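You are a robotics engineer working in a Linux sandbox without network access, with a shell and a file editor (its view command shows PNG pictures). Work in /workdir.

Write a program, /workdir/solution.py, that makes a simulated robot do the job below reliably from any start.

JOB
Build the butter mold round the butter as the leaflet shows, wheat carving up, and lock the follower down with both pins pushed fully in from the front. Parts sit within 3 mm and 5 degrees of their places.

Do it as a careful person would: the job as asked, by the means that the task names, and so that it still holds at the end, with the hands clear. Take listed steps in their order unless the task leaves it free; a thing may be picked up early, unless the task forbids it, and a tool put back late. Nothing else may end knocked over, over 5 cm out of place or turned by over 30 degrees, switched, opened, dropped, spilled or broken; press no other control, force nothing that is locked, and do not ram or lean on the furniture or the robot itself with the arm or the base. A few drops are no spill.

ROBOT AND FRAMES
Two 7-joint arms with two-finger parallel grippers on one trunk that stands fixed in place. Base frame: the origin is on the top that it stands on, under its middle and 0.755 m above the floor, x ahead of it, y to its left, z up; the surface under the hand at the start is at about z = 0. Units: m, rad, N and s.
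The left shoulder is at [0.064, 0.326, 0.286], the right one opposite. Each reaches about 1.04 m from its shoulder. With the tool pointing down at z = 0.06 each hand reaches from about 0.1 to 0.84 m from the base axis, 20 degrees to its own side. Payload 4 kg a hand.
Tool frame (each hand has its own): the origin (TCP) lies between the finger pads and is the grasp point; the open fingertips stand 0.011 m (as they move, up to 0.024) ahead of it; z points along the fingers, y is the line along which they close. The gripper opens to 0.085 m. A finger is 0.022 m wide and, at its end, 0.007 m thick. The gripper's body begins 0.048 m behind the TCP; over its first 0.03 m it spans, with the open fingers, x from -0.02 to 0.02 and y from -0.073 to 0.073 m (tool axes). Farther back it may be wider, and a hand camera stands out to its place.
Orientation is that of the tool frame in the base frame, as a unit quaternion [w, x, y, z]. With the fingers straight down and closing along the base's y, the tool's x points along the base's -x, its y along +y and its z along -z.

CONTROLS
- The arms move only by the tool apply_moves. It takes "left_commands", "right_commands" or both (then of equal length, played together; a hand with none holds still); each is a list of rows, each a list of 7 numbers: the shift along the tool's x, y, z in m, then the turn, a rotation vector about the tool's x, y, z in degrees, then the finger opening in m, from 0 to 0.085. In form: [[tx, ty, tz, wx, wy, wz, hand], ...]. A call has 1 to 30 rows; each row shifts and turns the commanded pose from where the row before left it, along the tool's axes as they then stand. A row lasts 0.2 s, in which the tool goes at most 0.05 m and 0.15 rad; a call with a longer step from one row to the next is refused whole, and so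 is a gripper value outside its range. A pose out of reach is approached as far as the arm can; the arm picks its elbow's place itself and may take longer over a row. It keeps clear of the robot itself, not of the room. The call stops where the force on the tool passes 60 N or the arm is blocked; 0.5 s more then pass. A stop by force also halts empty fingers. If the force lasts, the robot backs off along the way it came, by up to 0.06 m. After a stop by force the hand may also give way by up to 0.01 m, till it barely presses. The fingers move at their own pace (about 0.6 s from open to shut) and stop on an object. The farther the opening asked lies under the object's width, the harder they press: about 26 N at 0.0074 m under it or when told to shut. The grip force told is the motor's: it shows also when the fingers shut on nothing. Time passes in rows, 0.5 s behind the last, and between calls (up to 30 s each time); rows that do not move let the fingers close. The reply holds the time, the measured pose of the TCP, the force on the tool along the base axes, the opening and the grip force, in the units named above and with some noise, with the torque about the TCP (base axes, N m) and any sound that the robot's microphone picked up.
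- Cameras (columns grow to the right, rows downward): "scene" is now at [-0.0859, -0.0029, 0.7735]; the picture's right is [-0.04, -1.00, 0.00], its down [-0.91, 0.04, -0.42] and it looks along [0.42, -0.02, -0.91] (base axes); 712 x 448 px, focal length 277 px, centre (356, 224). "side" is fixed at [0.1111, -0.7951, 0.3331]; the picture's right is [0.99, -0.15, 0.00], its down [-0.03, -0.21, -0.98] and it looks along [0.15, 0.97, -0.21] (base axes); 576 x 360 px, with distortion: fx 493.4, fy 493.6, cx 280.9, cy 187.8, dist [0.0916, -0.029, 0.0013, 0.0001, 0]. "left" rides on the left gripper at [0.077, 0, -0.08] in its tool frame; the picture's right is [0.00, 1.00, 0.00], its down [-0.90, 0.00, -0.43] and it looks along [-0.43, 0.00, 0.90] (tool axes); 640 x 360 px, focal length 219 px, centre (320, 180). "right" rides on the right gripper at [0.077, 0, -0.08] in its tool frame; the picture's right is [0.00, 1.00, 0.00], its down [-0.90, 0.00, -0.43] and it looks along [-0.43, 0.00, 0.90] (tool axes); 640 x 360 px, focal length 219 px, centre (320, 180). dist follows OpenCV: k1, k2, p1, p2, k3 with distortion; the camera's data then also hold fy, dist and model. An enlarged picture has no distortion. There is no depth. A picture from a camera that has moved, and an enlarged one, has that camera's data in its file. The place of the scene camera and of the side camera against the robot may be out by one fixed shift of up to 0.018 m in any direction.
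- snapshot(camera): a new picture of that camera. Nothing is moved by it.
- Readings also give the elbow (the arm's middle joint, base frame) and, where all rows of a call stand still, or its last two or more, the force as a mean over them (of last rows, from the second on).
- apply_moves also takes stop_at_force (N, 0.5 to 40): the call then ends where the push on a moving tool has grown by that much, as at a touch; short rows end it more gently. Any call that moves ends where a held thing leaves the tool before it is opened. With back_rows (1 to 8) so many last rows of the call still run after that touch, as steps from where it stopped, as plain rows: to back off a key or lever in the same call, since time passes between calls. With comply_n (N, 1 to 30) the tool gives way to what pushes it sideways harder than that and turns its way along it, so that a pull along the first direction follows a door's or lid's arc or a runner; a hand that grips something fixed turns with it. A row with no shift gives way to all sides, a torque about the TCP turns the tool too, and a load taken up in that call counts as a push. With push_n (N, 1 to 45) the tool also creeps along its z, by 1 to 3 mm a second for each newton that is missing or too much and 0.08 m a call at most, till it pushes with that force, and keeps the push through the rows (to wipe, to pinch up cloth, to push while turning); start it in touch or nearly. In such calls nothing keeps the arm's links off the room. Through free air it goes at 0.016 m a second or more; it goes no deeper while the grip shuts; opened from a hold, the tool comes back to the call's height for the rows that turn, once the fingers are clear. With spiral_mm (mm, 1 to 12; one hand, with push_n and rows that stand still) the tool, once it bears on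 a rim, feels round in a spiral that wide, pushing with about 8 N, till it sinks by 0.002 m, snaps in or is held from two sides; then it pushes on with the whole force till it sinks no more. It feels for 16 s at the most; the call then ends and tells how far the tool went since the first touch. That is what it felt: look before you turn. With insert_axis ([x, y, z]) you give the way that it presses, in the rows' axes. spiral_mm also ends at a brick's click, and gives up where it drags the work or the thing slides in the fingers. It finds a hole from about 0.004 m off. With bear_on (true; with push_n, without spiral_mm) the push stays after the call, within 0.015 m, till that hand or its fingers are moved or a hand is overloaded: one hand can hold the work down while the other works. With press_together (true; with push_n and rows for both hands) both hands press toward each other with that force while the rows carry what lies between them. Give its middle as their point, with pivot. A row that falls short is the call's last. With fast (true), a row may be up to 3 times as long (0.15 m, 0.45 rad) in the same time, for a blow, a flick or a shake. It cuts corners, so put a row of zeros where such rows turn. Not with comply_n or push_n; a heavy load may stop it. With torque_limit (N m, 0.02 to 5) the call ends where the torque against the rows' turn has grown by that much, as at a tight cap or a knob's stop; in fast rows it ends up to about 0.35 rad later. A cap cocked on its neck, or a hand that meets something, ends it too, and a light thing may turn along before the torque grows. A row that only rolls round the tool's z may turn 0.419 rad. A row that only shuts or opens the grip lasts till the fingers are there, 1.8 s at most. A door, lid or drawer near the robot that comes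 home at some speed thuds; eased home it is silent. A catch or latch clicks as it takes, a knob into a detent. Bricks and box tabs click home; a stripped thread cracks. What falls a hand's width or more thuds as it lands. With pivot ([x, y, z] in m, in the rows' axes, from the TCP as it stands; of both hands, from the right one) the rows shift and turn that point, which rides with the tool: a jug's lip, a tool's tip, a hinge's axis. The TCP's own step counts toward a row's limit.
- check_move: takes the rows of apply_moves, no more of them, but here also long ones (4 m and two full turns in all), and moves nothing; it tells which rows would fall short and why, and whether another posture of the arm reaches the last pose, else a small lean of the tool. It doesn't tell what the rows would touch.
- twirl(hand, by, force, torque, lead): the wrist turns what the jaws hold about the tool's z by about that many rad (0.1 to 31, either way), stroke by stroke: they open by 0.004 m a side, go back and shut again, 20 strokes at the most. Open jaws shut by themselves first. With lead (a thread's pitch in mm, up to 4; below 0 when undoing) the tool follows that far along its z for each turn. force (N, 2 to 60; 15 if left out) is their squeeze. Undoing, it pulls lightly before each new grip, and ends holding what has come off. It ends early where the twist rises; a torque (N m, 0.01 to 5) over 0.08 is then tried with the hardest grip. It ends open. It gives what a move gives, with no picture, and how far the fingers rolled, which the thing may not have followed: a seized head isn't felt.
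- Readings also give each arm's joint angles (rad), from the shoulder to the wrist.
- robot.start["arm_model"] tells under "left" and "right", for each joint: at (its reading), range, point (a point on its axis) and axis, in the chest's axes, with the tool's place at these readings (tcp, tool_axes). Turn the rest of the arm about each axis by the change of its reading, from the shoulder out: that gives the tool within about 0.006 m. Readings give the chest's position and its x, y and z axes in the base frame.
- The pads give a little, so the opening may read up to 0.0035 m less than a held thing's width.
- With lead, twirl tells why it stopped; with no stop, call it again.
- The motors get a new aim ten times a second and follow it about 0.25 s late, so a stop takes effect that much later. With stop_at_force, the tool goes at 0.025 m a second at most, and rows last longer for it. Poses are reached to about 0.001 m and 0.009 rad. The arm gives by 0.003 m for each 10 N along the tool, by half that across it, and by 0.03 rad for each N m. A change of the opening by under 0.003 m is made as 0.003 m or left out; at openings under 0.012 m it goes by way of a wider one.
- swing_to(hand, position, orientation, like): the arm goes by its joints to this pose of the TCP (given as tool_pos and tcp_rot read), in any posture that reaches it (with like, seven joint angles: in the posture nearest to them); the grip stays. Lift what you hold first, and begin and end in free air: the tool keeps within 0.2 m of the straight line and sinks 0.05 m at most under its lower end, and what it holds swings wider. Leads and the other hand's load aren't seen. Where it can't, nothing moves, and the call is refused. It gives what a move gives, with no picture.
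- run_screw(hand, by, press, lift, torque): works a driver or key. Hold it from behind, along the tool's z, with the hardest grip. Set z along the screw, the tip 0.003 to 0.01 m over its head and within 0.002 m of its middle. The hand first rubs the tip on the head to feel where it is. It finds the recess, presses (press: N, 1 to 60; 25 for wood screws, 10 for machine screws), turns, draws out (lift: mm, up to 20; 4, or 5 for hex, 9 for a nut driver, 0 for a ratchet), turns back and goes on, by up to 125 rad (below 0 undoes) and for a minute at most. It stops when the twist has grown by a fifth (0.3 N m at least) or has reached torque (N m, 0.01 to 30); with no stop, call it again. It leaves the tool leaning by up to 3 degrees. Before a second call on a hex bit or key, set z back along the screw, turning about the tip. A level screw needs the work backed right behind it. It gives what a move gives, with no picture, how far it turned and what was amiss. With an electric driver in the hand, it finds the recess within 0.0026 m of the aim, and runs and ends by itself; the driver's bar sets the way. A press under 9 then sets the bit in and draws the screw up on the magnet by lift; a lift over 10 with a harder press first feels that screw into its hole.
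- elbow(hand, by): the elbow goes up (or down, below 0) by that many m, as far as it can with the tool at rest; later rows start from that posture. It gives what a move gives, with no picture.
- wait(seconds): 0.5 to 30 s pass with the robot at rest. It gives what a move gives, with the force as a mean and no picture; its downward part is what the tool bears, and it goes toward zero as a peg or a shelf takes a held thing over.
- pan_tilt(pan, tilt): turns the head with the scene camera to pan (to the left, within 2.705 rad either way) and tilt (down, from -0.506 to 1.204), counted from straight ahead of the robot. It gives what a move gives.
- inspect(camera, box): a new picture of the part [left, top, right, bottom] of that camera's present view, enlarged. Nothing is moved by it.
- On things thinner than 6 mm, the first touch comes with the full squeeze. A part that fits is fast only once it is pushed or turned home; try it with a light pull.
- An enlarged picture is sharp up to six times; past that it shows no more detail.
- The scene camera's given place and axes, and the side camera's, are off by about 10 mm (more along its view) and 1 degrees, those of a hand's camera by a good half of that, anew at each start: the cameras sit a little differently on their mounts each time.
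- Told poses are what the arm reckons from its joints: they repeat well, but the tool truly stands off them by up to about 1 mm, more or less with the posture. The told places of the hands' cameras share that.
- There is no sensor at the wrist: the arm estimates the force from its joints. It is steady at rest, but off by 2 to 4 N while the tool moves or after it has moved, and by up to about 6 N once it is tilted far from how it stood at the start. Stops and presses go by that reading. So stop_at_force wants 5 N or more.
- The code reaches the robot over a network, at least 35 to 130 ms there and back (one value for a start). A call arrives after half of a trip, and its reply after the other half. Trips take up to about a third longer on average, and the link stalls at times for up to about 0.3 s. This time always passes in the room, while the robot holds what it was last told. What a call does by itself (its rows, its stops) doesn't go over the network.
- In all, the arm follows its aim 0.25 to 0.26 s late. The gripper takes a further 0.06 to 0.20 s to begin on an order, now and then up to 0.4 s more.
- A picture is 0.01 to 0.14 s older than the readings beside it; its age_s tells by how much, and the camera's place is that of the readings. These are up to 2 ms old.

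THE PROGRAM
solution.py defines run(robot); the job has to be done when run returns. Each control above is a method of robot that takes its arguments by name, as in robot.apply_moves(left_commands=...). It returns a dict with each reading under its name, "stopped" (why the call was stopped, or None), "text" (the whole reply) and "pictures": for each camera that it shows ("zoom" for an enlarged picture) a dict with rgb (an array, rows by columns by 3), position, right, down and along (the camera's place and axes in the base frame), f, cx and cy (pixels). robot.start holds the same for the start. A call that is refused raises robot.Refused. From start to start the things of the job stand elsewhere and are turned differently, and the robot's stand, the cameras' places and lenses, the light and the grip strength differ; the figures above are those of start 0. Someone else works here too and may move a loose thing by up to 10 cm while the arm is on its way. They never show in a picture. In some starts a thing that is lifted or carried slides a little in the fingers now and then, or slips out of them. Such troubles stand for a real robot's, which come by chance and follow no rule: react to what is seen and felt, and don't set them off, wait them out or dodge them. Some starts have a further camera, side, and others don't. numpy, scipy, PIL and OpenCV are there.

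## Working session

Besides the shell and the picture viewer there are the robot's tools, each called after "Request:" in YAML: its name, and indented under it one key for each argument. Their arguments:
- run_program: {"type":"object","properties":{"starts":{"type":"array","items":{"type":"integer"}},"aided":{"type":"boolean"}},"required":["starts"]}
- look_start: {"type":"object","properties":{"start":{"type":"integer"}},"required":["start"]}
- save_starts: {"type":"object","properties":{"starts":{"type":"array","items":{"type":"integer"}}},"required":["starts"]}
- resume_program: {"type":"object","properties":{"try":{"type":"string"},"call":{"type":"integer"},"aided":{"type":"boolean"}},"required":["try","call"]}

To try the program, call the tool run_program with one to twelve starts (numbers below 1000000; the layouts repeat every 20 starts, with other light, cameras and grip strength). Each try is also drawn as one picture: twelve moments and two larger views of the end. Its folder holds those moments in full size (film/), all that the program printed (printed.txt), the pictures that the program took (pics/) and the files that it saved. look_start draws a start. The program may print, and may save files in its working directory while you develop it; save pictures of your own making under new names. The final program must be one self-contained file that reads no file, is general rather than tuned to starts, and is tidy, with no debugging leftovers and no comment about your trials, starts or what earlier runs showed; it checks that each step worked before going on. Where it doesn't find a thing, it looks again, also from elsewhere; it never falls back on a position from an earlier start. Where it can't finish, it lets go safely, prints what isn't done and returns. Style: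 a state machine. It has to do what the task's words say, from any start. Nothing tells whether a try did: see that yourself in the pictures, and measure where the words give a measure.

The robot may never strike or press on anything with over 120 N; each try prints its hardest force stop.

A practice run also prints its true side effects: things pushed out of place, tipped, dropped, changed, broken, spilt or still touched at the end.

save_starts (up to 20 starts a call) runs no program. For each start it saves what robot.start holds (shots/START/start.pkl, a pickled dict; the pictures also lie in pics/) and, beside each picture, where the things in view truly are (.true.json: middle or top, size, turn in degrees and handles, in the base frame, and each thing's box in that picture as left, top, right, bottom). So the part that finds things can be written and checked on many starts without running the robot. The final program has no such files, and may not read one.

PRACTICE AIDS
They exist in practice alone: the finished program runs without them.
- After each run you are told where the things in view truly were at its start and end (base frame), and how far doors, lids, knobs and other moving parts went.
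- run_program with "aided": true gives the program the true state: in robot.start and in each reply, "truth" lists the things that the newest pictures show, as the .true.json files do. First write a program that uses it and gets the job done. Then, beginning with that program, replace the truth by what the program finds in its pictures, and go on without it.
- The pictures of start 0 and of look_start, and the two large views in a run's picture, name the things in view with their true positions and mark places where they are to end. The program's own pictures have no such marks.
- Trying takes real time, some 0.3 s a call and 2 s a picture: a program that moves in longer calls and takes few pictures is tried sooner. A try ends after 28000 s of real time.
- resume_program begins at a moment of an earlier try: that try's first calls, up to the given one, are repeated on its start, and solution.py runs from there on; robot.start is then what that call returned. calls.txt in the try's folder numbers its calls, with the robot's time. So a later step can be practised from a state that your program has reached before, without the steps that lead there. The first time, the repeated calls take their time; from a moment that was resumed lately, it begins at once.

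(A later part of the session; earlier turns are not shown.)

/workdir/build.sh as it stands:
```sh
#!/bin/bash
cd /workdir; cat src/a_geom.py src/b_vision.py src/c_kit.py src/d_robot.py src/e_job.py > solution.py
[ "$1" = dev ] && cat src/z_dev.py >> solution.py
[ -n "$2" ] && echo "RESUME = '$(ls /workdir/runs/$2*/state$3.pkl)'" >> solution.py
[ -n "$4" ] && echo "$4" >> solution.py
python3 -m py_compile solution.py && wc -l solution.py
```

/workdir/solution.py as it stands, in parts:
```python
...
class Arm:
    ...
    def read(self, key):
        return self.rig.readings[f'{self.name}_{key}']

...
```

```bash
cd /workdir && ./build.sh && awk 'length>120' solution.py | head; wc -l solution.py; python -c "import ast;ast.parse(open('solution.py').read())"; grep -n "open(\|pickle\|truth\|imwrite" solution.py
```

```text
1858 solution.py
1858 solution.py
```

Request:
run_program:
  starts: [800,801,802,803,804,805,806,807,808,809,810,811]

```text
start 800: the program ran to its end; ended at 703 s after 391 calls; force stops 0; side effects: none; picture: runs/061_start800/film.png
truly, at the start (base frame, m): carved wheat block middle [0.168, 0.223, 0.017], turned 142.0 degrees; short end wall middle [0.355, 0.315, 0.046], turned 0.0 degrees; long side wall middle [0.33, -0.185, 0.046], turned -90.0 degrees; locking pin middle [0.236, -0.14, 0.03], turned -90.0 degrees; short end wall middle [0.355, 0.25, 0.046], turned 0.0 degrees; long side wall middle [0.395, -0.185, 0.046], turned -90.0 degrees; locking pin middle [0.236, -0.215, 0.03], turned -90.0 degrees; worked butter middle [0.388, 0.095, 0.023], turned -90.0 degrees; follower middle [0.3, 0.185, 0.039], turned 0.0 degrees; dinner candle middle [0.685, 0.422, 0.238], turned 118.0 degrees; dinner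 candle middle [0.695, 0.584, 0.238], turned 83.0 degrees; candlestick middle [0.686, 0.42, 0.07], turned -66.0 degrees; leaflet middle [0.665, 0.1, 0.133], turned -90.0 degrees; candlestick middle [0.695, 0.582, 0.07], turned -102.0 degrees; butter making board middle [0.3, 0.03, 0.017], turned -90.0 degrees; soapstone slab middle [0.265, 0.03, 0.028], turned -90.0 degrees
truly, at the end (base frame, m): carved wheat block middle [0.265, 0.03, 0.044], turned -90.0 degrees; short end wall middle [0.266, 0.087, 0.064], turned 0.0 degrees; long side wall middle [0.299, 0.029, 0.064], turned -90.0 degrees; locking pin middle [0.259, 0.061, 0.086], turned -90.0 degrees; short end wall middle [0.266, -0.027, 0.064], turned 0.0 degrees; long side wall middle [0.231, 0.029, 0.064], turned -90.0 degrees; locking pin middle [0.259, -0.001, 0.086], turned -90.0 degrees; worked butter middle [0.265, 0.03, 0.061], turned -90.0 degrees; follower middle [0.266, 0.03, 0.099], turned 90.0 degrees; dinner candle middle [0.685, 0.422, 0.238], turned 118.0 degrees; dinner candle middle [0.695, 0.584, 0.238], turned 83.0 degrees; salt shaker middle [0.585, -0.627, 0.06], turned -107.0 degrees
truly, parts that move: serving turntable turns from 0 (shut) to 360 (open) degrees: -0 at the start, -0 to -0 on the way, -0 at the end
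The mold is built and both pins are in.

start 801: the program ran to its end; ended at 739 s after 424 calls; force stops 0; side effects: none; picture: runs/061_start801/film.png
truly, at the start (base frame, m): carved wheat block middle [0.188, 0.265, 0.018], turned -97.0 degrees; short end wall middle [0.305, 0.265, 0.046], turned 0.0 degrees; long side wall middle [0.28, -0.235, 0.046], turned -90.0 degrees; locking pin middle [0.186, -0.19, 0.03], turned -90.0 degrees; short end wall middle [0.305, 0.2, 0.046], turned 0.0 degrees; long side wall middle [0.345, -0.235, 0.046], turned -90.0 degrees; locking pin middle [0.186, -0.265, 0.03], turned -90.0 degrees; worked butter middle [0.338, 0.045, 0.023], turned -90.0 degrees; follower middle [0.25, 0.135, 0.039], turned 0.0 degrees; dinner candle middle [0.602, 0.371, 0.238], turned 63.0 degrees; leaflet middle [0.615, 0.05, 0.133], turned -90.0 degrees; candlestick middle [0.602, 0.37, 0.07], turned -122.0 degrees; butter making board middle [0.25, -0.02, 0.017], turned -90.0 degrees; soapstone slab middle [0.215, -0.02, 0.028], turned -90.0 degrees; dinner candle middle [0.645, 0.539, 0.238], turned 95.0 degrees
truly, at the end (base frame, m): carved wheat block middle [0.215, -0.02, 0.044], turned -90.0 degrees; short end wall middle [0.216, 0.037, 0.064], turned 0.0 degrees; long side wall middle [0.249, -0.02, 0.064], turned -90.0 degrees; locking pin middle [0.209, 0.01, 0.086], turned -90.0 degrees; short end wall middle [0.216, -0.077, 0.064], turned 0.0 degrees; long side wall middle [0.181, -0.021, 0.064], turned -90.0 degrees; locking pin middle [0.209, -0.052, 0.086], turned -90.0 degrees; worked butter middle [0.215, -0.021, 0.061], turned -90.0 degrees; follower middle [0.216, -0.02, 0.099], turned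 90.0 degrees; dinner candle middle [0.602, 0.371, 0.238], turned 63.0 degrees; dinner candle middle [0.645, 0.539, 0.238], turned 95.0 degrees; serving turntable middle [0.591, -0.567, 0.022], turned to -0.0 degrees (shut 0.0, open 360.0); candlestick middle [0.602, 0.37, 0.07], turned -122.0 degrees
truly, parts that move: serving turntable turns from 0 (shut) to 360 (open) degrees: -0 at the start, -0 to -0 on the way, -0 at the end
The mold is built and both pins are in.

start 802: the program ran to its end; ended at 808 s after 464 calls; force stops 0; side effects: none; picture: runs/061_start802/film.png
truly, at the start (base frame, m): carved wheat block middle [0.199, 0.252, 0.018], turned -86.0 degrees; short end wall middle [0.305, 0.265, 0.046], turned 0.0 degrees; long side wall middle [0.28, -0.235, 0.046], turned -90.0 degrees; locking pin middle [0.186, -0.19, 0.03], turned -90.0 degrees; short end wall middle [0.305, 0.2, 0.046], turned 0.0 degrees; long side wall middle [0.345, -0.235, 0.046], turned -90.0 degrees; locking pin middle [0.186, -0.265, 0.03], turned -90.0 degrees; worked butter middle [0.355, -0.021, 0.023], turned -96.0 degrees; follower middle [0.25, 0.135, 0.039], turned 0.0 degrees; dinner candle middle [0.629, 0.39, 0.238], turned 93.0 degrees; candlestick middle [0.629, 0.388, 0.07], turned -91.0 degrees; dinner candle middle [0.624, 0.541, 0.238], turned 85.0 degrees; leaflet middle [0.615, 0.05, 0.133], turned -90.0 degrees; butter making board middle [0.25, -0.02, 0.017], turned -90.0 degrees; soapstone slab middle [0.215, -0.02, 0.028], turned -90.0 degrees; candlestick middle [0.624, 0.539, 0.07], turned -99.0 degrees
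truly, at the end (base frame, m): carved wheat block middle [0.215, -0.02, 0.044], turned -90.0 degrees; short end wall middle [0.216, 0.037, 0.064], turned 0.0 degrees; long side wall middle [0.249, -0.02, 0.064], turned -90.0 degrees; locking pin middle [0.209, 0.01, 0.086], turned -90.0 degrees; short end wall middle [0.216, -0.077, 0.064], turned 0.0 degrees; long side wall middle [0.181, -0.021, 0.064], turned -90.0 degrees; locking pin middle [0.209, -0.052, 0.086], turned -90.0 degrees; worked butter middle [0.215, -0.02, 0.061], turned -90.0 degrees; follower middle [0.216, -0.02, 0.099], turned 90.0 degrees; dinner candle middle [0.624, 0.541, 0.238], turned 85.0 degrees; dinner candle middle [0.629, 0.39, 0.238], turned 93.0 degrees; salt shaker middle [0.596, -0.65, 0.06], turned -86.0 degrees; serving turntable middle [0.613, -0.541, 0.022], turned to -0.0 degrees (shut 0.0, open 360.0); candlestick middle [0.624, 0.539, 0.07], turned -99.0 degrees
truly, parts that move: serving turntable turns from 0 (shut) to 360 (open) degrees: -0 at the start, -0 to -0 on the way, -0 at the end
the back wall slipped out of the fingers; looking for it
The mold is built and both pins are in.

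start 803: the program ran to its end; ended at 690 s after 391 calls; force stops 0; side effects: none; picture: runs/061_start803/film.png
truly, at the start (base frame, m): carved wheat block middle [0.222, 0.257, 0.018], turned 60.0 degrees; short end wall middle [0.355, 0.265, 0.046], turned 0.0 degrees; long side wall middle [0.33, -0.235, 0.046], turned -90.0 degrees; locking pin middle [0.236, -0.19, 0.03], turned -90.0 degrees; short end wall middle [0.355, 0.2, 0.046], turned 0.0 degrees; long side wall middle [0.395, -0.235, 0.046], turned -90.0 degrees; locking pin middle [0.236, -0.265, 0.03], turned -90.0 degrees; worked butter middle [0.39, 0.029, 0.023], turned -105.0 degrees; follower middle [0.3, 0.135, 0.039], turned 0.0 degrees; dinner candle middle [0.683, 0.396, 0.238], turned 68.0 degrees; butter making board middle [0.3, -0.02, 0.017], turned -90.0 degrees; soapstone slab middle [0.265, -0.02, 0.028], turned -90.0 degrees; leaflet middle [0.665, 0.05, 0.133], turned -90.0 degrees; dinner candle middle [0.644, 0.537, 0.238], turned 95.0 degrees; candlestick middle [0.683, 0.394, 0.07], turned -116.0 degrees
truly, at the end (base frame, m): carved wheat block middle [0.265, -0.02, 0.044], turned 90.0 degrees; short end wall middle [0.266, 0.037, 0.064], turned 0.0 degrees; long side wall middle [0.299, -0.02, 0.064], turned -90.0 degrees; locking pin middle [0.259, 0.01, 0.086], turned -90.0 degrees; short end wall middle [0.266, -0.077, 0.064], turned 0.0 degrees; long side wall middle [0.231, -0.02, 0.064], turned -90.0 degrees; locking pin middle [0.259, -0.052, 0.086], turned -90.0 degrees; worked butter middle [0.266, -0.021, 0.061], turned -90.0 degrees; follower middle [0.265, -0.02, 0.099], turned 90.0 degrees; dinner candle middle [0.644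, 0.537, 0.238], turned 95.0 degrees; dinner candle middle [0.683, 0.396, 0.238], turned 68.0 degrees; salt shaker middle [0.577, -0.637, 0.06], turned -116.0 degrees
truly, parts that move: serving turntable turns from 0 (shut) to 360 (open) degrees: -0 at the start, -0 to -0 on the way, -0 at the end
The mold is built and both pins are in.

start 804: the program ran to its end; ended at 716 s after 453 calls; force stops 0; side effects: none; picture: runs/061_start804/film.png
truly, at the start (base frame, m): carved wheat block middle [0.196, 0.317, 0.018], turned 178.0 degrees; short end wall middle [0.355, 0.315, 0.046], turned 0.0 degrees; long side wall middle [0.33, -0.185, 0.046], turned -90.0 degrees; locking pin middle [0.236, -0.14, 0.03], turned -90.0 degrees; short end wall middle [0.355, 0.25, 0.046], turned 0.0 degrees; long side wall middle [0.395, -0.185, 0.046], turned -90.0 degrees; locking pin middle [0.236, -0.215, 0.03], turned -90.0 degrees; worked butter middle [0.388, 0.095, 0.023], turned -90.0 degrees; follower middle [0.3, 0.185, 0.039], turned 0.0 degrees; butter making board middle [0.3, 0.03, 0.017], turned -90.0 degrees; soapstone slab middle [0.265, 0.03, 0.028], turned -90.0 degrees; leaflet middle [0.665, 0.1, 0.133], turned -90.0 degrees; dinner candle middle [0.693, 0.418, 0.238], turned 109.0 degrees; dinner candle middle [0.628, 0.573, 0.238], turned 119.0 degrees
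truly, at the end (base frame, m): carved wheat block middle [0.265, 0.03, 0.044], turned -90.0 degrees; short end wall middle [0.266, 0.087, 0.064], turned 0.0 degrees; long side wall middle [0.299, 0.03, 0.064], turned -90.0 degrees; locking pin middle [0.259, 0.06, 0.086], turned -90.0 degrees; short end wall middle [0.266, -0.027, 0.064], turned 0.0 degrees; long side wall middle [0.231, 0.03, 0.064], turned -90.0 degrees; locking pin middle [0.259, -0.001, 0.086], turned -90.0 degrees; worked butter middle [0.265, 0.03, 0.061], turned -90.0 degrees; follower middle [0.266, 0.03, 0.099], turned -90.0 degrees; dinner candle middle [0.628, 0.573, 0.238], turned 119.0 degrees; dinner candle middle [0.693, 0.418, 0.238], turned 109.0 degrees
truly, parts that move: serving turntable turns from 0 (shut) to 360 (open) degrees: -0 at the start, -0 to -0 on the way, -0 at the end
The mold is built and both pins are in.

start 805: the program ran to its end; ended at 712 s after 419 calls; force stops 0; side effects: none; picture: runs/061_start805/film.png
truly, at the start (base frame, m): carved wheat block middle [0.181, 0.259, 0.018], turned 55.0 degrees; short end wall middle [0.305, 0.265, 0.046], turned 0.0 degrees; long side wall middle [0.28, -0.235, 0.046], turned -90.0 degrees; locking pin middle [0.186, -0.19, 0.03], turned -90.0 degrees; short end wall middle [0.305, 0.2, 0.046], turned 0.0 degrees; long side wall middle [0.345, -0.235, 0.046], turned -90.0 degrees; locking pin middle [0.186, -0.265, 0.03], turned -90.0 degrees; worked butter middle [0.338, 0.045, 0.023], turned -90.0 degrees; follower middle [0.25, 0.135, 0.039], turned 0.0 degrees; dinner candle middle [0.6, 0.354, 0.238], turned 88.0 degrees; leaflet middle [0.615, 0.05, 0.133], turned -90.0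 degrees; candlestick middle [0.6, 0.353, 0.07], turned -96.0 degrees; dinner candle middle [0.617, 0.529, 0.238], turned 122.0 degrees; butter making board middle [0.25, -0.02, 0.017], turned -90.0 degrees; soapstone slab middle [0.215, -0.02, 0.028], turned -90.0 degrees
truly, at the end (base frame, m): carved wheat block middle [0.215, -0.02, 0.044], turned 90.0 degrees; short end wall middle [0.216, 0.037, 0.064], turned 0.0 degrees; long side wall middle [0.249, -0.021, 0.064], turned -90.0 degrees; locking pin middle [0.209, 0.01, 0.086], turned -90.0 degrees; short end wall middle [0.216, -0.077, 0.064], turned 0.0 degrees; long side wall middle [0.181, -0.021, 0.064], turned -90.0 degrees; locking pin middle [0.209, -0.053, 0.086], turned -90.0 degrees; worked butter middle [0.215, -0.02, 0.061], turned -90.0 degrees; follower middle [0.216, -0.02, 0.099], turned 90.0 degrees; dinner candle middle [0.6, 0.354, 0.238], turned 88.0 degrees; dinner candle middle [0.617, 0.529, 0.238], turned 122.0 degrees; candlestick middle [0.6, 0.353, 0.07], turned -96.0 degrees; salt shaker middle [0.55, -0.702, 0.06], turned -100.0 degrees; candlestick middle [0.618, 0.528, 0.07], turned -62.0 degrees; serving turntable middle [0.593, -0.601, 0.022], turned to -0.0 degrees (shut 0.0, open 360.0)
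truly, parts that move: serving turntable turns from 0 (shut) to 360 (open) degrees: -0 at the start, -0 to -0 on the way, -0 at the end
The mold is built and both pins are in.

start 806: the program ran to its end; ended at 672 s after 383 calls; force stops 0; side effects: none; picture: runs/061_start806/film.png
truly, at the start (base frame, m): carved wheat block middle [0.176, 0.225, 0.018], turned -108.0 degrees; short end wall middle [0.355, 0.315, 0.046], turned 0.0 degrees; long side wall middle [0.33, -0.185, 0.046], turned -90.0 degrees; locking pin middle [0.236, -0.14, 0.03], turned -90.0 degrees; short end wall middle [0.355, 0.25, 0.046], turned 0.0 degrees; long side wall middle [0.395, -0.185, 0.046], turned -90.0 degrees; locking pin middle [0.236, -0.215, 0.03], turned -90.0 degrees; worked butter middle [0.388, 0.095, 0.023], turned -90.0 degrees; follower middle [0.3, 0.185, 0.039], turned 0.0 degrees; soapstone slab middle [0.265, 0.03, 0.028], turned -90.0 degrees; butter making board middle [0.3, 0.03, 0.017], turned -90.0 degrees; dinner candle middle [0.685, 0.464, 0.238], turned 92.0 degrees; leaflet middle [0.665, 0.1, 0.133], turned -90.0 degrees
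truly, at the end (base frame, m): carved wheat block middle [0.265, 0.03, 0.044], turned -90.0 degrees; short end wall middle [0.266, 0.087, 0.064], turned 0.0 degrees; long side wall middle [0.299, 0.03, 0.064], turned -90.0 degrees; locking pin middle [0.259, 0.06, 0.086], turned -89.0 degrees; short end wall middle [0.266, -0.027, 0.064], turned 0.0 degrees; long side wall middle [0.231, 0.029, 0.064], turned -90.0 degrees; locking pin middle [0.259, -0.002, 0.086], turned -90.0 degrees; worked butter middle [0.264, 0.03, 0.061], turned -90.0 degrees; follower middle [0.265, 0.03, 0.099], turned -90.0 degrees; dinner candle middle [0.685, 0.464, 0.238], turned 92.0 degrees; dinner candle middle [0.705, 0.587, 0.238], turned 92.0 degrees
truly, parts that move: serving turntable turns from 0 (shut) to 360 (open) degrees: -0 at the start, -0 to -0 on the way, -0 at the end
The mold is built and both pins are in.

start 807: the program ran to its end; ended at 714 s after 396 calls; force stops 0; side effects: none; picture: runs/061_start807/film.png
truly, at the start (base frame, m): carved wheat block middle [0.225, 0.18, 0.018], turned -90.0 degrees; short end wall middle [0.355, 0.215, 0.046], turned 0.0 degrees; long side wall middle [0.33, -0.285, 0.046], turned -90.0 degrees; locking pin middle [0.236, -0.24, 0.03], turned -90.0 degrees; short end wall middle [0.355, 0.15, 0.046], turned 0.0 degrees; long side wall middle [0.395, -0.285, 0.046], turned -90.0 degrees; locking pin middle [0.236, -0.315, 0.03], turned -90.0 degrees; worked butter middle [0.388, -0.005, 0.023], turned -90.0 degrees; follower middle [0.3, 0.085, 0.039], turned 0.0 degrees; leaflet middle [0.665, 0.0, 0.133], turned -90.0 degrees; dinner candle middle [0.648, 0.319, 0.238], turned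 73.0 degrees; butter making board middle [0.3, -0.07, 0.017], turned -90.0 degrees; soapstone slab middle [0.265, -0.07, 0.028], turned -90.0 degrees; candlestick middle [0.648, 0.318, 0.07], turned -111.0 degrees; serving turntable middle [0.621, -0.582, 0.022], turned to -0.0 degrees (shut 0.0, open 360.0)
truly, at the end (base frame, m): carved wheat block middle [0.265, -0.07, 0.044], turned -90.0 degrees; short end wall middle [0.265, -0.013, 0.064], turned 0.0 degrees; long side wall middle [0.299, -0.071, 0.064], turned -90.0 degrees; locking pin middle [0.259, -0.039, 0.086], turned -90.0 degrees; short end wall middle [0.265, -0.127, 0.064], turned 0.0 degrees; long side wall middle [0.231, -0.071, 0.064], turned -90.0 degrees; locking pin middle [0.259, -0.102, 0.086], turned -90.0 degrees; worked butter middle [0.264, -0.071, 0.061], turned -90.0 degrees; follower middle [0.265, -0.071, 0.099], turned -90.0 degrees; dinner candle middle [0.661, 0.495, 0.238], turned 91.0 degrees; dinner candle middle [0.648, 0.319, 0.238], turned 73.0 degrees
truly, parts that move: serving turntable turns from 0 (shut) to 360 (open) degrees: -0 at the start, -0 to -0 on the way, -0 at the end
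The mold is built and both pins are in.

start 808: the program ran to its end; ended at 695 s after 389 calls; force stops 0; side effects: none; picture: runs/061_start808/film.png
truly, at the start (base frame, m): carved wheat block middle [0.18, 0.229, 0.018], turned -37.0 degrees; short end wall middle [0.355, 0.315, 0.046], turned 0.0 degrees; long side wall middle [0.33, -0.185, 0.046], turned -90.0 degrees; locking pin middle [0.236, -0.14, 0.03], turned -90.0 degrees; short end wall middle [0.355, 0.25, 0.046], turned 0.0 degrees; long side wall middle [0.395, -0.185, 0.046], turned -90.0 degrees; locking pin middle [0.236, -0.215, 0.03], turned -90.0 degrees; worked butter middle [0.388, 0.095, 0.023], turned -90.0 degrees; follower middle [0.308, 0.203, 0.039], turned -180.0 degrees; dinner candle middle [0.687, 0.421, 0.238], turned 84.0 degrees; dinner candle middle [0.637, 0.571, 0.238], turned 77.0 degrees; candlestick middle [0.687, 0.42, 0.07], turned -101.0 degrees; butter making board middle [0.3, 0.03, 0.017], turned -90.0 degrees; soapstone slab middle [0.265, 0.03, 0.028], turned -90.0 degrees; candlestick middle [0.637, 0.569, 0.07], turned -107.0 degrees; leaflet middle [0.665, 0.1, 0.133], turned -90.0 degrees
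truly, at the end (base frame, m): carved wheat block middle [0.265, 0.03, 0.044], turned 90.0 degrees; short end wall middle [0.266, 0.087, 0.064], turned 0.0 degrees; long side wall middle [0.299, 0.03, 0.064], turned -90.0 degrees; locking pin middle [0.259, 0.061, 0.086], turned -90.0 degrees; short end wall middle [0.266, -0.027, 0.064], turned 0.0 degrees; long side wall middle [0.231, 0.03, 0.064], turned -90.0 degrees; locking pin middle [0.259, -0.001, 0.086], turned -90.0 degrees; worked butter middle [0.266, 0.031, 0.061], turned -90.0 degrees; follower middle [0.266, 0.031, 0.099], turned -90.0 degrees; dinner candle middle [0.637, 0.571, 0.238], turned 77.0 degrees; dinner candle middle [0.687, 0.421, 0.238], turned 84.0 degrees; salt shaker middle [0.623, -0.585, 0.06], turned -81.0 degrees
truly, parts that move: serving turntable turns from 0 (shut) to 360 (open) degrees: -0 at the start, -0 to -0 on the way, -0 at the end
The mold is built and both pins are in.

start 809: the program ran to its end; ended at 718 s after 399 calls; force stops 0; side effects: none; picture: runs/061_start809/film.png
truly, at the start (base frame, m): carved wheat block middle [0.198, 0.259, 0.018], turned 76.0 degrees; short end wall middle [0.355, 0.265, 0.046], turned 0.0 degrees; long side wall middle [0.33, -0.235, 0.046], turned -90.0 degrees; locking pin middle [0.236, -0.19, 0.03], turned -90.0 degrees; short end wall middle [0.355, 0.2, 0.046], turned 0.0 degrees; long side wall middle [0.395, -0.235, 0.046], turned -90.0 degrees; locking pin middle [0.236, -0.265, 0.03], turned -90.0 degrees; worked butter middle [0.388, 0.045, 0.023], turned -90.0 degrees; follower middle [0.3, 0.135, 0.039], turned 0.0 degrees; dinner candle middle [0.683, 0.387, 0.238], turned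 100.0 degrees; butter making board middle [0.3, -0.02, 0.017], turned -90.0 degrees; soapstone slab middle [0.265, -0.02, 0.028], turned -90.0 degrees; leaflet middle [0.665, 0.05, 0.133], turned -90.0 degrees; candlestick middle [0.684, 0.386, 0.07], turned -84.0 degrees; dinner candle middle [0.671, 0.539, 0.238], turned 97.0 degrees
truly, at the end (base frame, m): carved wheat block middle [0.265, -0.021, 0.044], turned 90.0 degrees; short end wall middle [0.266, 0.036, 0.064], turned 0.0 degrees; long side wall middle [0.299, -0.02, 0.064], turned -90.0 degrees; locking pin middle [0.259, 0.01, 0.086], turned -90.0 degrees; short end wall middle [0.266, -0.078, 0.064], turned 0.0 degrees; long side wall middle [0.231, -0.02, 0.064], turned -90.0 degrees; locking pin middle [0.259, -0.052, 0.086], turned -90.0 degrees; worked butter middle [0.264, -0.021, 0.061], turned -90.0 degrees; follower middle [0.265, -0.021, 0.099], turned 90.0 degrees; dinner candle middle [0.671, 0.539, 0.238], turned 97.0 degrees; dinner candle middle [0.683, 0.387, 0.238], turned 100.0 degrees; salt shaker middle [0.572, -0.681, 0.06], turned -116.0 degrees
truly, parts that move: serving turntable turns from 0 (shut) to 360 (open) degrees: -0 at the start, -0 to -0 on the way, -0 at the end
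The mold is built and both pins are in.

start 810: the program ran to its end; ended at 846 s after 541 calls; force stops 0; side effects: none; picture: runs/061_start810/film.png
truly, at the start (base frame, m): carved wheat block middle [0.173, 0.215, 0.018], turned -104.0 degrees; short end wall middle [0.305, 0.215, 0.046], turned 0.0 degrees; long side wall middle [0.28, -0.285, 0.046], turned -90.0 degrees; locking pin middle [0.186, -0.24, 0.03], turned -90.0 degrees; short end wall middle [0.305, 0.15, 0.046], turned 0.0 degrees; long side wall middle [0.345, -0.285, 0.046], turned -90.0 degrees; locking pin middle [0.186, -0.315, 0.03], turned -90.0 degrees; worked butter middle [0.338, -0.005, 0.023], turned -90.0 degrees; follower middle [0.25, 0.085, 0.039], turned 0.0 degrees; leaflet middle [0.615, 0.0, 0.133], turned -90.0 degrees; dinner candle middle [0.589, 0.354, 0.238], turned 76.0 degrees; butter making board middle [0.25, -0.07, 0.017], turned -90.0 degrees; candlestick middle [0.589, 0.353, 0.07], turned -108.0 degrees; soapstone slab middle [0.215, -0.07, 0.028], turned -90.0 degrees; dinner candle middle [0.609, 0.486, 0.238], turned 101.0 degrees
truly, at the end (base frame, m): carved wheat block middle [0.215, -0.07, 0.044], turned -90.0 degrees; short end wall middle [0.216, -0.013, 0.064], turned 0.0 degrees; long side wall middle [0.249, -0.069, 0.064], turned -90.0 degrees; locking pin middle [0.209, -0.039, 0.086], turned -90.0 degrees; short end wall middle [0.216, -0.127, 0.064], turned 0.0 degrees; long side wall middle [0.181, -0.069, 0.064], turned -90.0 degrees; locking pin middle [0.209, -0.1, 0.086], turned 90.0 degrees; worked butter middle [0.215, -0.071, 0.061], turned -90.0 degrees; follower middle [0.216, -0.07, 0.099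], turned 90.0 degrees; dinner candle middle [0.589, 0.354, 0.238], turned 76.0 degrees; dinner candle middle [0.609, 0.486, 0.238], turned 101.0 degrees; salt shaker middle [0.516, -0.629, 0.06], turned -83.0 degrees; serving turntable middle [0.528, -0.52, 0.022], turned to -0.0 degrees (shut 0.0, open 360.0); turntable foot middle [0.528, -0.52, 0.007], turned -83.0 degrees; pepper shaker middle [0.567, -0.623, 0.06], turned -83.0 degrees; candlestick middle [0.589, 0.353, 0.07], turned -108.0 degrees
truly, parts that move: serving turntable turns from 0 (shut) to 360 (open) degrees: -0 at the start, -0 to -0 on the way, -0 at the end
The mold is built and both pins are in.

start 811: the program ran to its end; ended at 726 s after 436 calls; force stops 0; side effects: none; picture: runs/061_start811/film.png
truly, at the start (base frame, m): carved wheat block middle [0.153, 0.194, 0.018], turned -70.0 degrees; short end wall middle [0.305, 0.215, 0.046], turned 0.0 degrees; long side wall middle [0.28, -0.285, 0.046], turned -90.0 degrees; locking pin middle [0.186, -0.24, 0.03], turned -90.0 degrees; short end wall middle [0.305, 0.15, 0.046], turned 0.0 degrees; long side wall middle [0.345, -0.285, 0.046], turned -90.0 degrees; locking pin middle [0.186, -0.315, 0.03], turned -90.0 degrees; worked butter middle [0.338, -0.005, 0.023], turned -90.0 degrees; follower middle [0.25, 0.085, 0.039], turned 0.0 degrees; leaflet middle [0.615, 0.0, 0.133], turned -90.0 degrees; dinner candle middle [0.616, 0.328, 0.238], turned 73.0 degrees; butter making board middle [0.25, -0.07, 0.017], turned -90.0 degrees; candlestick middle [0.616, 0.327, 0.07], turned -111.0 degrees; soapstone slab middle [0.215, -0.07, 0.028], turned -90.0 degrees; dinner candle middle [0.58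, 0.472, 0.238], turned 100.0 degrees; serving turntable middle [0.589, -0.537, 0.022], turned to -0.0 degrees (shut 0.0, open 360.0)
truly, at the end (base frame, m): carved wheat block middle [0.215, -0.07, 0.044], turned -90.0 degrees; short end wall middle [0.216, -0.013, 0.064], turned 0.0 degrees; long side wall middle [0.249, -0.069, 0.064], turned -90.0 degrees; locking pin middle [0.209, -0.039, 0.086], turned -90.0 degrees; short end wall middle [0.216, -0.127, 0.064], turned 0.0 degrees; long side wall middle [0.181, -0.069, 0.064], turned -90.0 degrees; locking pin middle [0.209, -0.101, 0.086], turned -90.0 degrees; worked butter middle [0.215, -0.07, 0.061], turned -90.0 degrees; follower middle [0.216, -0.07, 0.099], turned 90.0 degrees; dinner candle middle [0.58, 0.472, 0.238], turned 100.0 degrees; dinner candle middle [0.616, 0.328, 0.238], turned 73.0 degrees; candlestick middle [0.58, 0.471, 0.07], turned -84.0 degrees; salt shaker middle [0.554, -0.641, 0.06], turned -95.0 degrees; serving turntable middle [0.589, -0.537, 0.022], turned to -0.0 degrees (shut 0.0, open 360.0); pepper shaker middle [0.605, -0.646, 0.06], turned -95.0 degrees
truly, parts that move: serving turntable turns from 0 (shut) to 360 (open) degrees: -0 at the start, -0 to -0 on the way, -0 at the end
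The mold is built and both pins are in.
```

View /workdir/runs/061_start810/film.png

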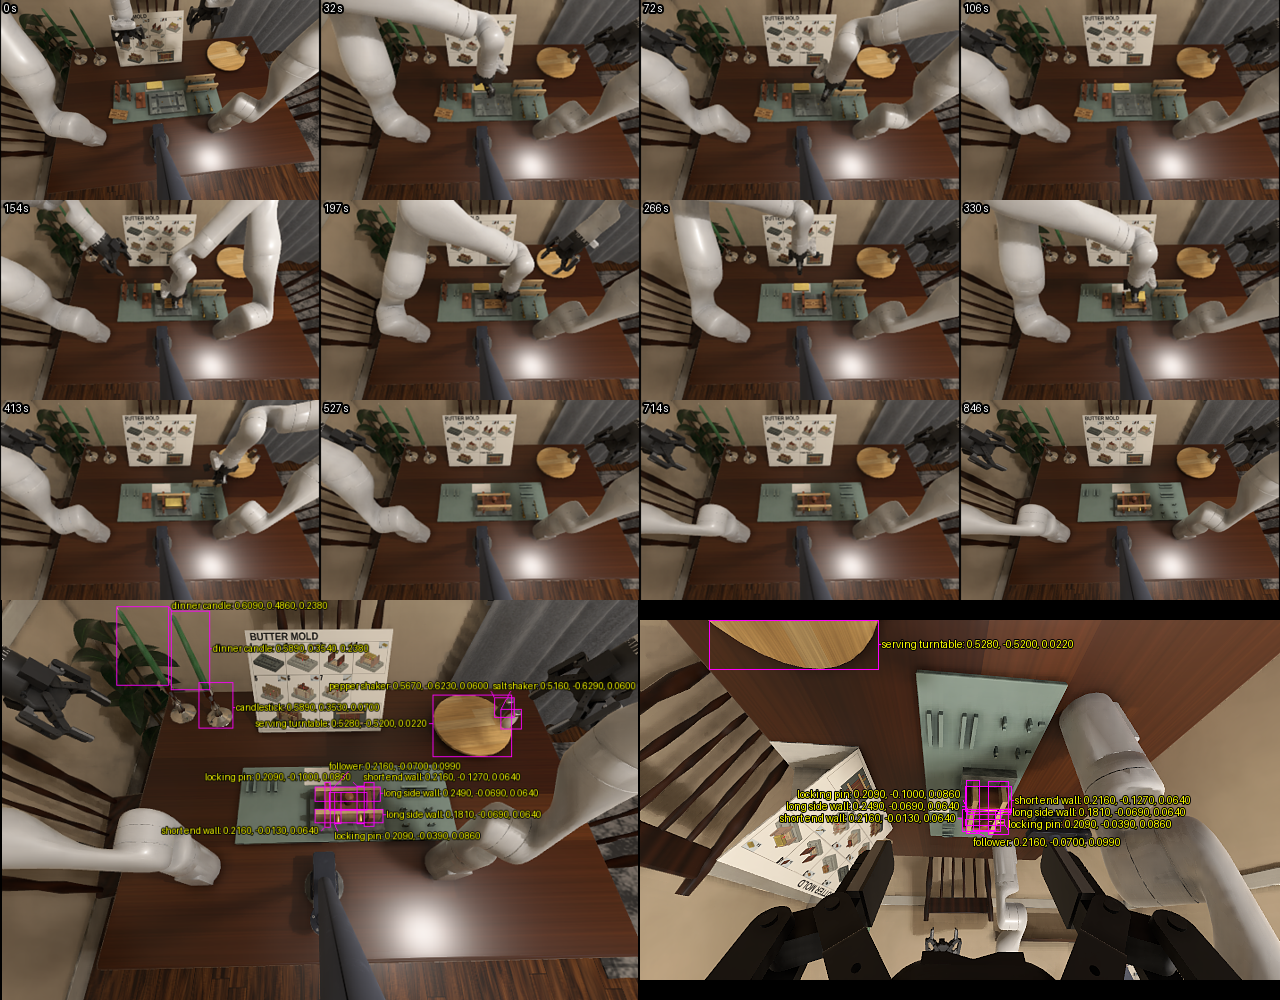

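```bash
cd /workdir; ls runs/061_start810; cat runs/061_start810/printed.txt; wc -l runs/061_start810/calls.txt; tail -190 runs/061_start810/calls.txt | cut -c1-150
```

```text
calls.txt
film
film.png
pics
printed.txt
solution.py
The mold is built and both pins are in.
541 runs/061_start810/calls.txt
352 599.7 s check_move
353 603.1 s apply_moves
354 603.2 s snapshot
355 603.5 s inspect
356 603.5 s inspect
357 611.6 s apply_moves
358 612.9 s apply_moves
359 614.7 s apply_moves
360 614.8 s inspect
361 615.2 s check_move
362 615.3 s check_move
363 615.4 s check_move
364 615.4 s check_move
365 615.5 s check_move
366 615.6 s check_move
367 615.6 s check_move
368 615.7 s check_move
369 615.8 s check_move
370 615.8 s check_move
371 615.9 s check_move
372 615.9 s check_move
373 621.5 s apply_moves
374 621.5 s inspect
375 627.3 s apply_moves
376 631.9 s apply_moves
377 631.9 s inspect
378 638.7 s apply_moves
379 640.2 s apply_moves
380 640.6 s check_move
381 640.7 s check_move
382 640.8 s check_move
383 640.8 s check_move
384 640.9 s check_move
385 641.0 s check_move
386 641.0 s check_move
387 641.1 s check_move
388 641.2 s check_move
389 641.2 s check_move
390 641.3 s check_move
391 641.4 s check_move
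392 641.4 s check_move
393 641.5 s check_move
394 641.5 s check_move
395 641.6 s check_move
396 641.7 s check_move
397 641.7 s check_move
398 641.8 s check_move
399 641.9 s check_move
400 647.4 s apply_moves
401 647.5 s inspect
402 653.2 s apply_moves
403 660.0 s apply_moves
404 660.7 s apply_moves
405 660.8 s check_move
406 661.9 s apply_moves
407 662.0 s check_move
408 663.4 s apply_moves
409 668.9 s apply_moves
410 670.1 s apply_moves
411 670.4 s check_move
412 670.5 s check_move
413 670.5 s check_move
414 670.6 s check_move
415 670.7 s check_move
416 670.8 s check_move
417 670.8 s check_move
418 670.9 s check_move
419 671.0 s check_move
420 671.0 s check_move
421 671.1 s check_move
422 671.1 s check_move
423 671.2 s check_move
424 671.2 s check_move
425 671.3 s check_move
426 671.4 s check_move
427 671.5 s check_move
428 671.5 s check_move
429 671.6 s check_move
430 671.6 s check_move
431 671.7 s check_move
432 671.8 s check_move
433 678.3 s apply_moves
434 681.5 s apply_moves
435 681.5 s snapshot
436 681.6 s check_move
437 681.7 s check_move
438 681.8 s check_move
439 687.3 s apply_moves
440 687.4 s snapshot
441 687.4 s check_move
442 690.8 s apply_moves
443 691.0 s snapshot
444 714.4 s apply_moves
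445 714.4 s inspect
446 715.2 s inspect
447 716.6 s check_move
448 716.7 s check_move
449 716.8 s check_move
450 716.8 s check_move
451 716.9 s check_move
452 717.0 s check_move
453 717.0 s check_move
454 717.1 s check_move
455 717.2 s check_move
456 717.2 s check_move
457 717.3 s check_move
458 717.4 s check_move
459 717.4 s check_move
460 717.5 s check_move
461 717.6 s check_move
462 717.6 s check_move
463 717.7 s check_move
464 723.5 s apply_moves
465 723.5 s inspect
466 724.9 s apply_moves
467 728.5 s apply_moves
468 728.5 s inspect
469 730.7 s apply_moves
470 730.8 s snapshot
471 732.0 s apply_moves
472 733.1 s apply_moves
473 736.5 s apply_moves
474 737.0 s check_move
475 737.0 s snapshot
476 741.4 s apply_moves
477 741.4 s inspect
478 742.8 s apply_moves
479 742.8 s snapshot
480 745.3 s apply_moves
481 746.3 s apply_moves
482 747.3 s apply_moves
483 748.8 s apply_moves
484 753.2 s apply_moves
485 754.3 s apply_moves
486 757.5 s apply_moves
487 757.6 s check_move
488 760.1 s apply_moves
489 760.2 s snapshot
490 760.5 s inspect
491 760.6 s inspect
492 764.2 s apply_moves
493 764.3 s snapshot
494 764.6 s inspect
495 764.7 s inspect
496 768.6 s apply_moves
497 769.5 s apply_moves
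498 769.6 s snapshot
499 769.9 s inspect
500 770.0 s inspect
501 774.8 s apply_moves
502 774.8 s snapshot
503 775.2 s inspect
504 775.2 s inspect
505 782.2 s apply_moves
506 783.2 s apply_moves
507 784.5 s apply_moves
508 785.9 s apply_moves
509 786.0 s check_move
510 789.5 s apply_moves
511 789.6 s snapshot
512 789.9 s inspect
513 790.0 s inspect
514 791.2 s check_move
515 794.6 s apply_moves
516 796.1 s apply_moves
517 800.1 s apply_moves
518 802.1 s apply_moves
519 803.2 s apply_moves
520 803.3 s check_move
521 806.6 s apply_moves
522 806.7 s snapshot
523 807.0 s inspect
524 807.1 s inspect
525 811.2 s apply_moves
526 812.7 s apply_moves
527 818.9 s apply_moves
528 819.6 s apply_moves
529 820.4 s apply_moves
530 821.2 s apply_moves
531 821.9 s apply_moves
532 828.9 s swing_to
533 830.0 s apply_moves
534 830.1 s inspect
535 831.2 s check_move
536 837.1 s apply_moves
537 837.2 s snapshot
538 837.5 s inspect
539 837.5 s inspect
540 845.5 s apply_moves
541 845.5 s inspect
```

```bash
cd /workdir; ls runs/061_start810/pics | tail -30; cat sheet.py
```

```text
543_zoom.json
543_zoom.png
545_right.json
545_right.png
546_zoom.json
546_zoom.png
547_zoom.json
547_zoom.png
554_right.json
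554_right.png
555_zoom.json
555_zoom.png
556_zoom.json
556_zoom.png
566_right.json
566_right.png
567_zoom.json
567_zoom.png
568_zoom.json
568_zoom.png
578_zoom.json
578_zoom.png
582_right.json
582_right.png
583_zoom.json
583_zoom.png
584_zoom.json
584_zoom.png
586_zoom.json
586_zoom.png
import sys, cv2, numpy as np, glob
run, out, names = sys.argv[1], sys.argv[2], sys.argv[3:]
tiles = []
for n in names:
    f = glob.glob(f'runs/{run}/pics/{n}_*.png')[0]
    im = cv2.resize(cv2.imread(f), (640, 380)); cv2.putText(im, f.split('/')[-1], (5, 20), 0, 0.6, (0, 255, 255), 2); tiles.append(im)
while len(tiles) % 3: tiles.append(np.zeros_like(tiles[0]))
cv2.imwrite(out, np.vstack([np.hstack(tiles[i:i + 3]) for i in range(0, len(tiles), 3)]))
```

```bash
cd /workdir; python sheet.py 061_start810 /tmp/s810.png 567 568 578 583 584 586
```

```text
(no output)
```

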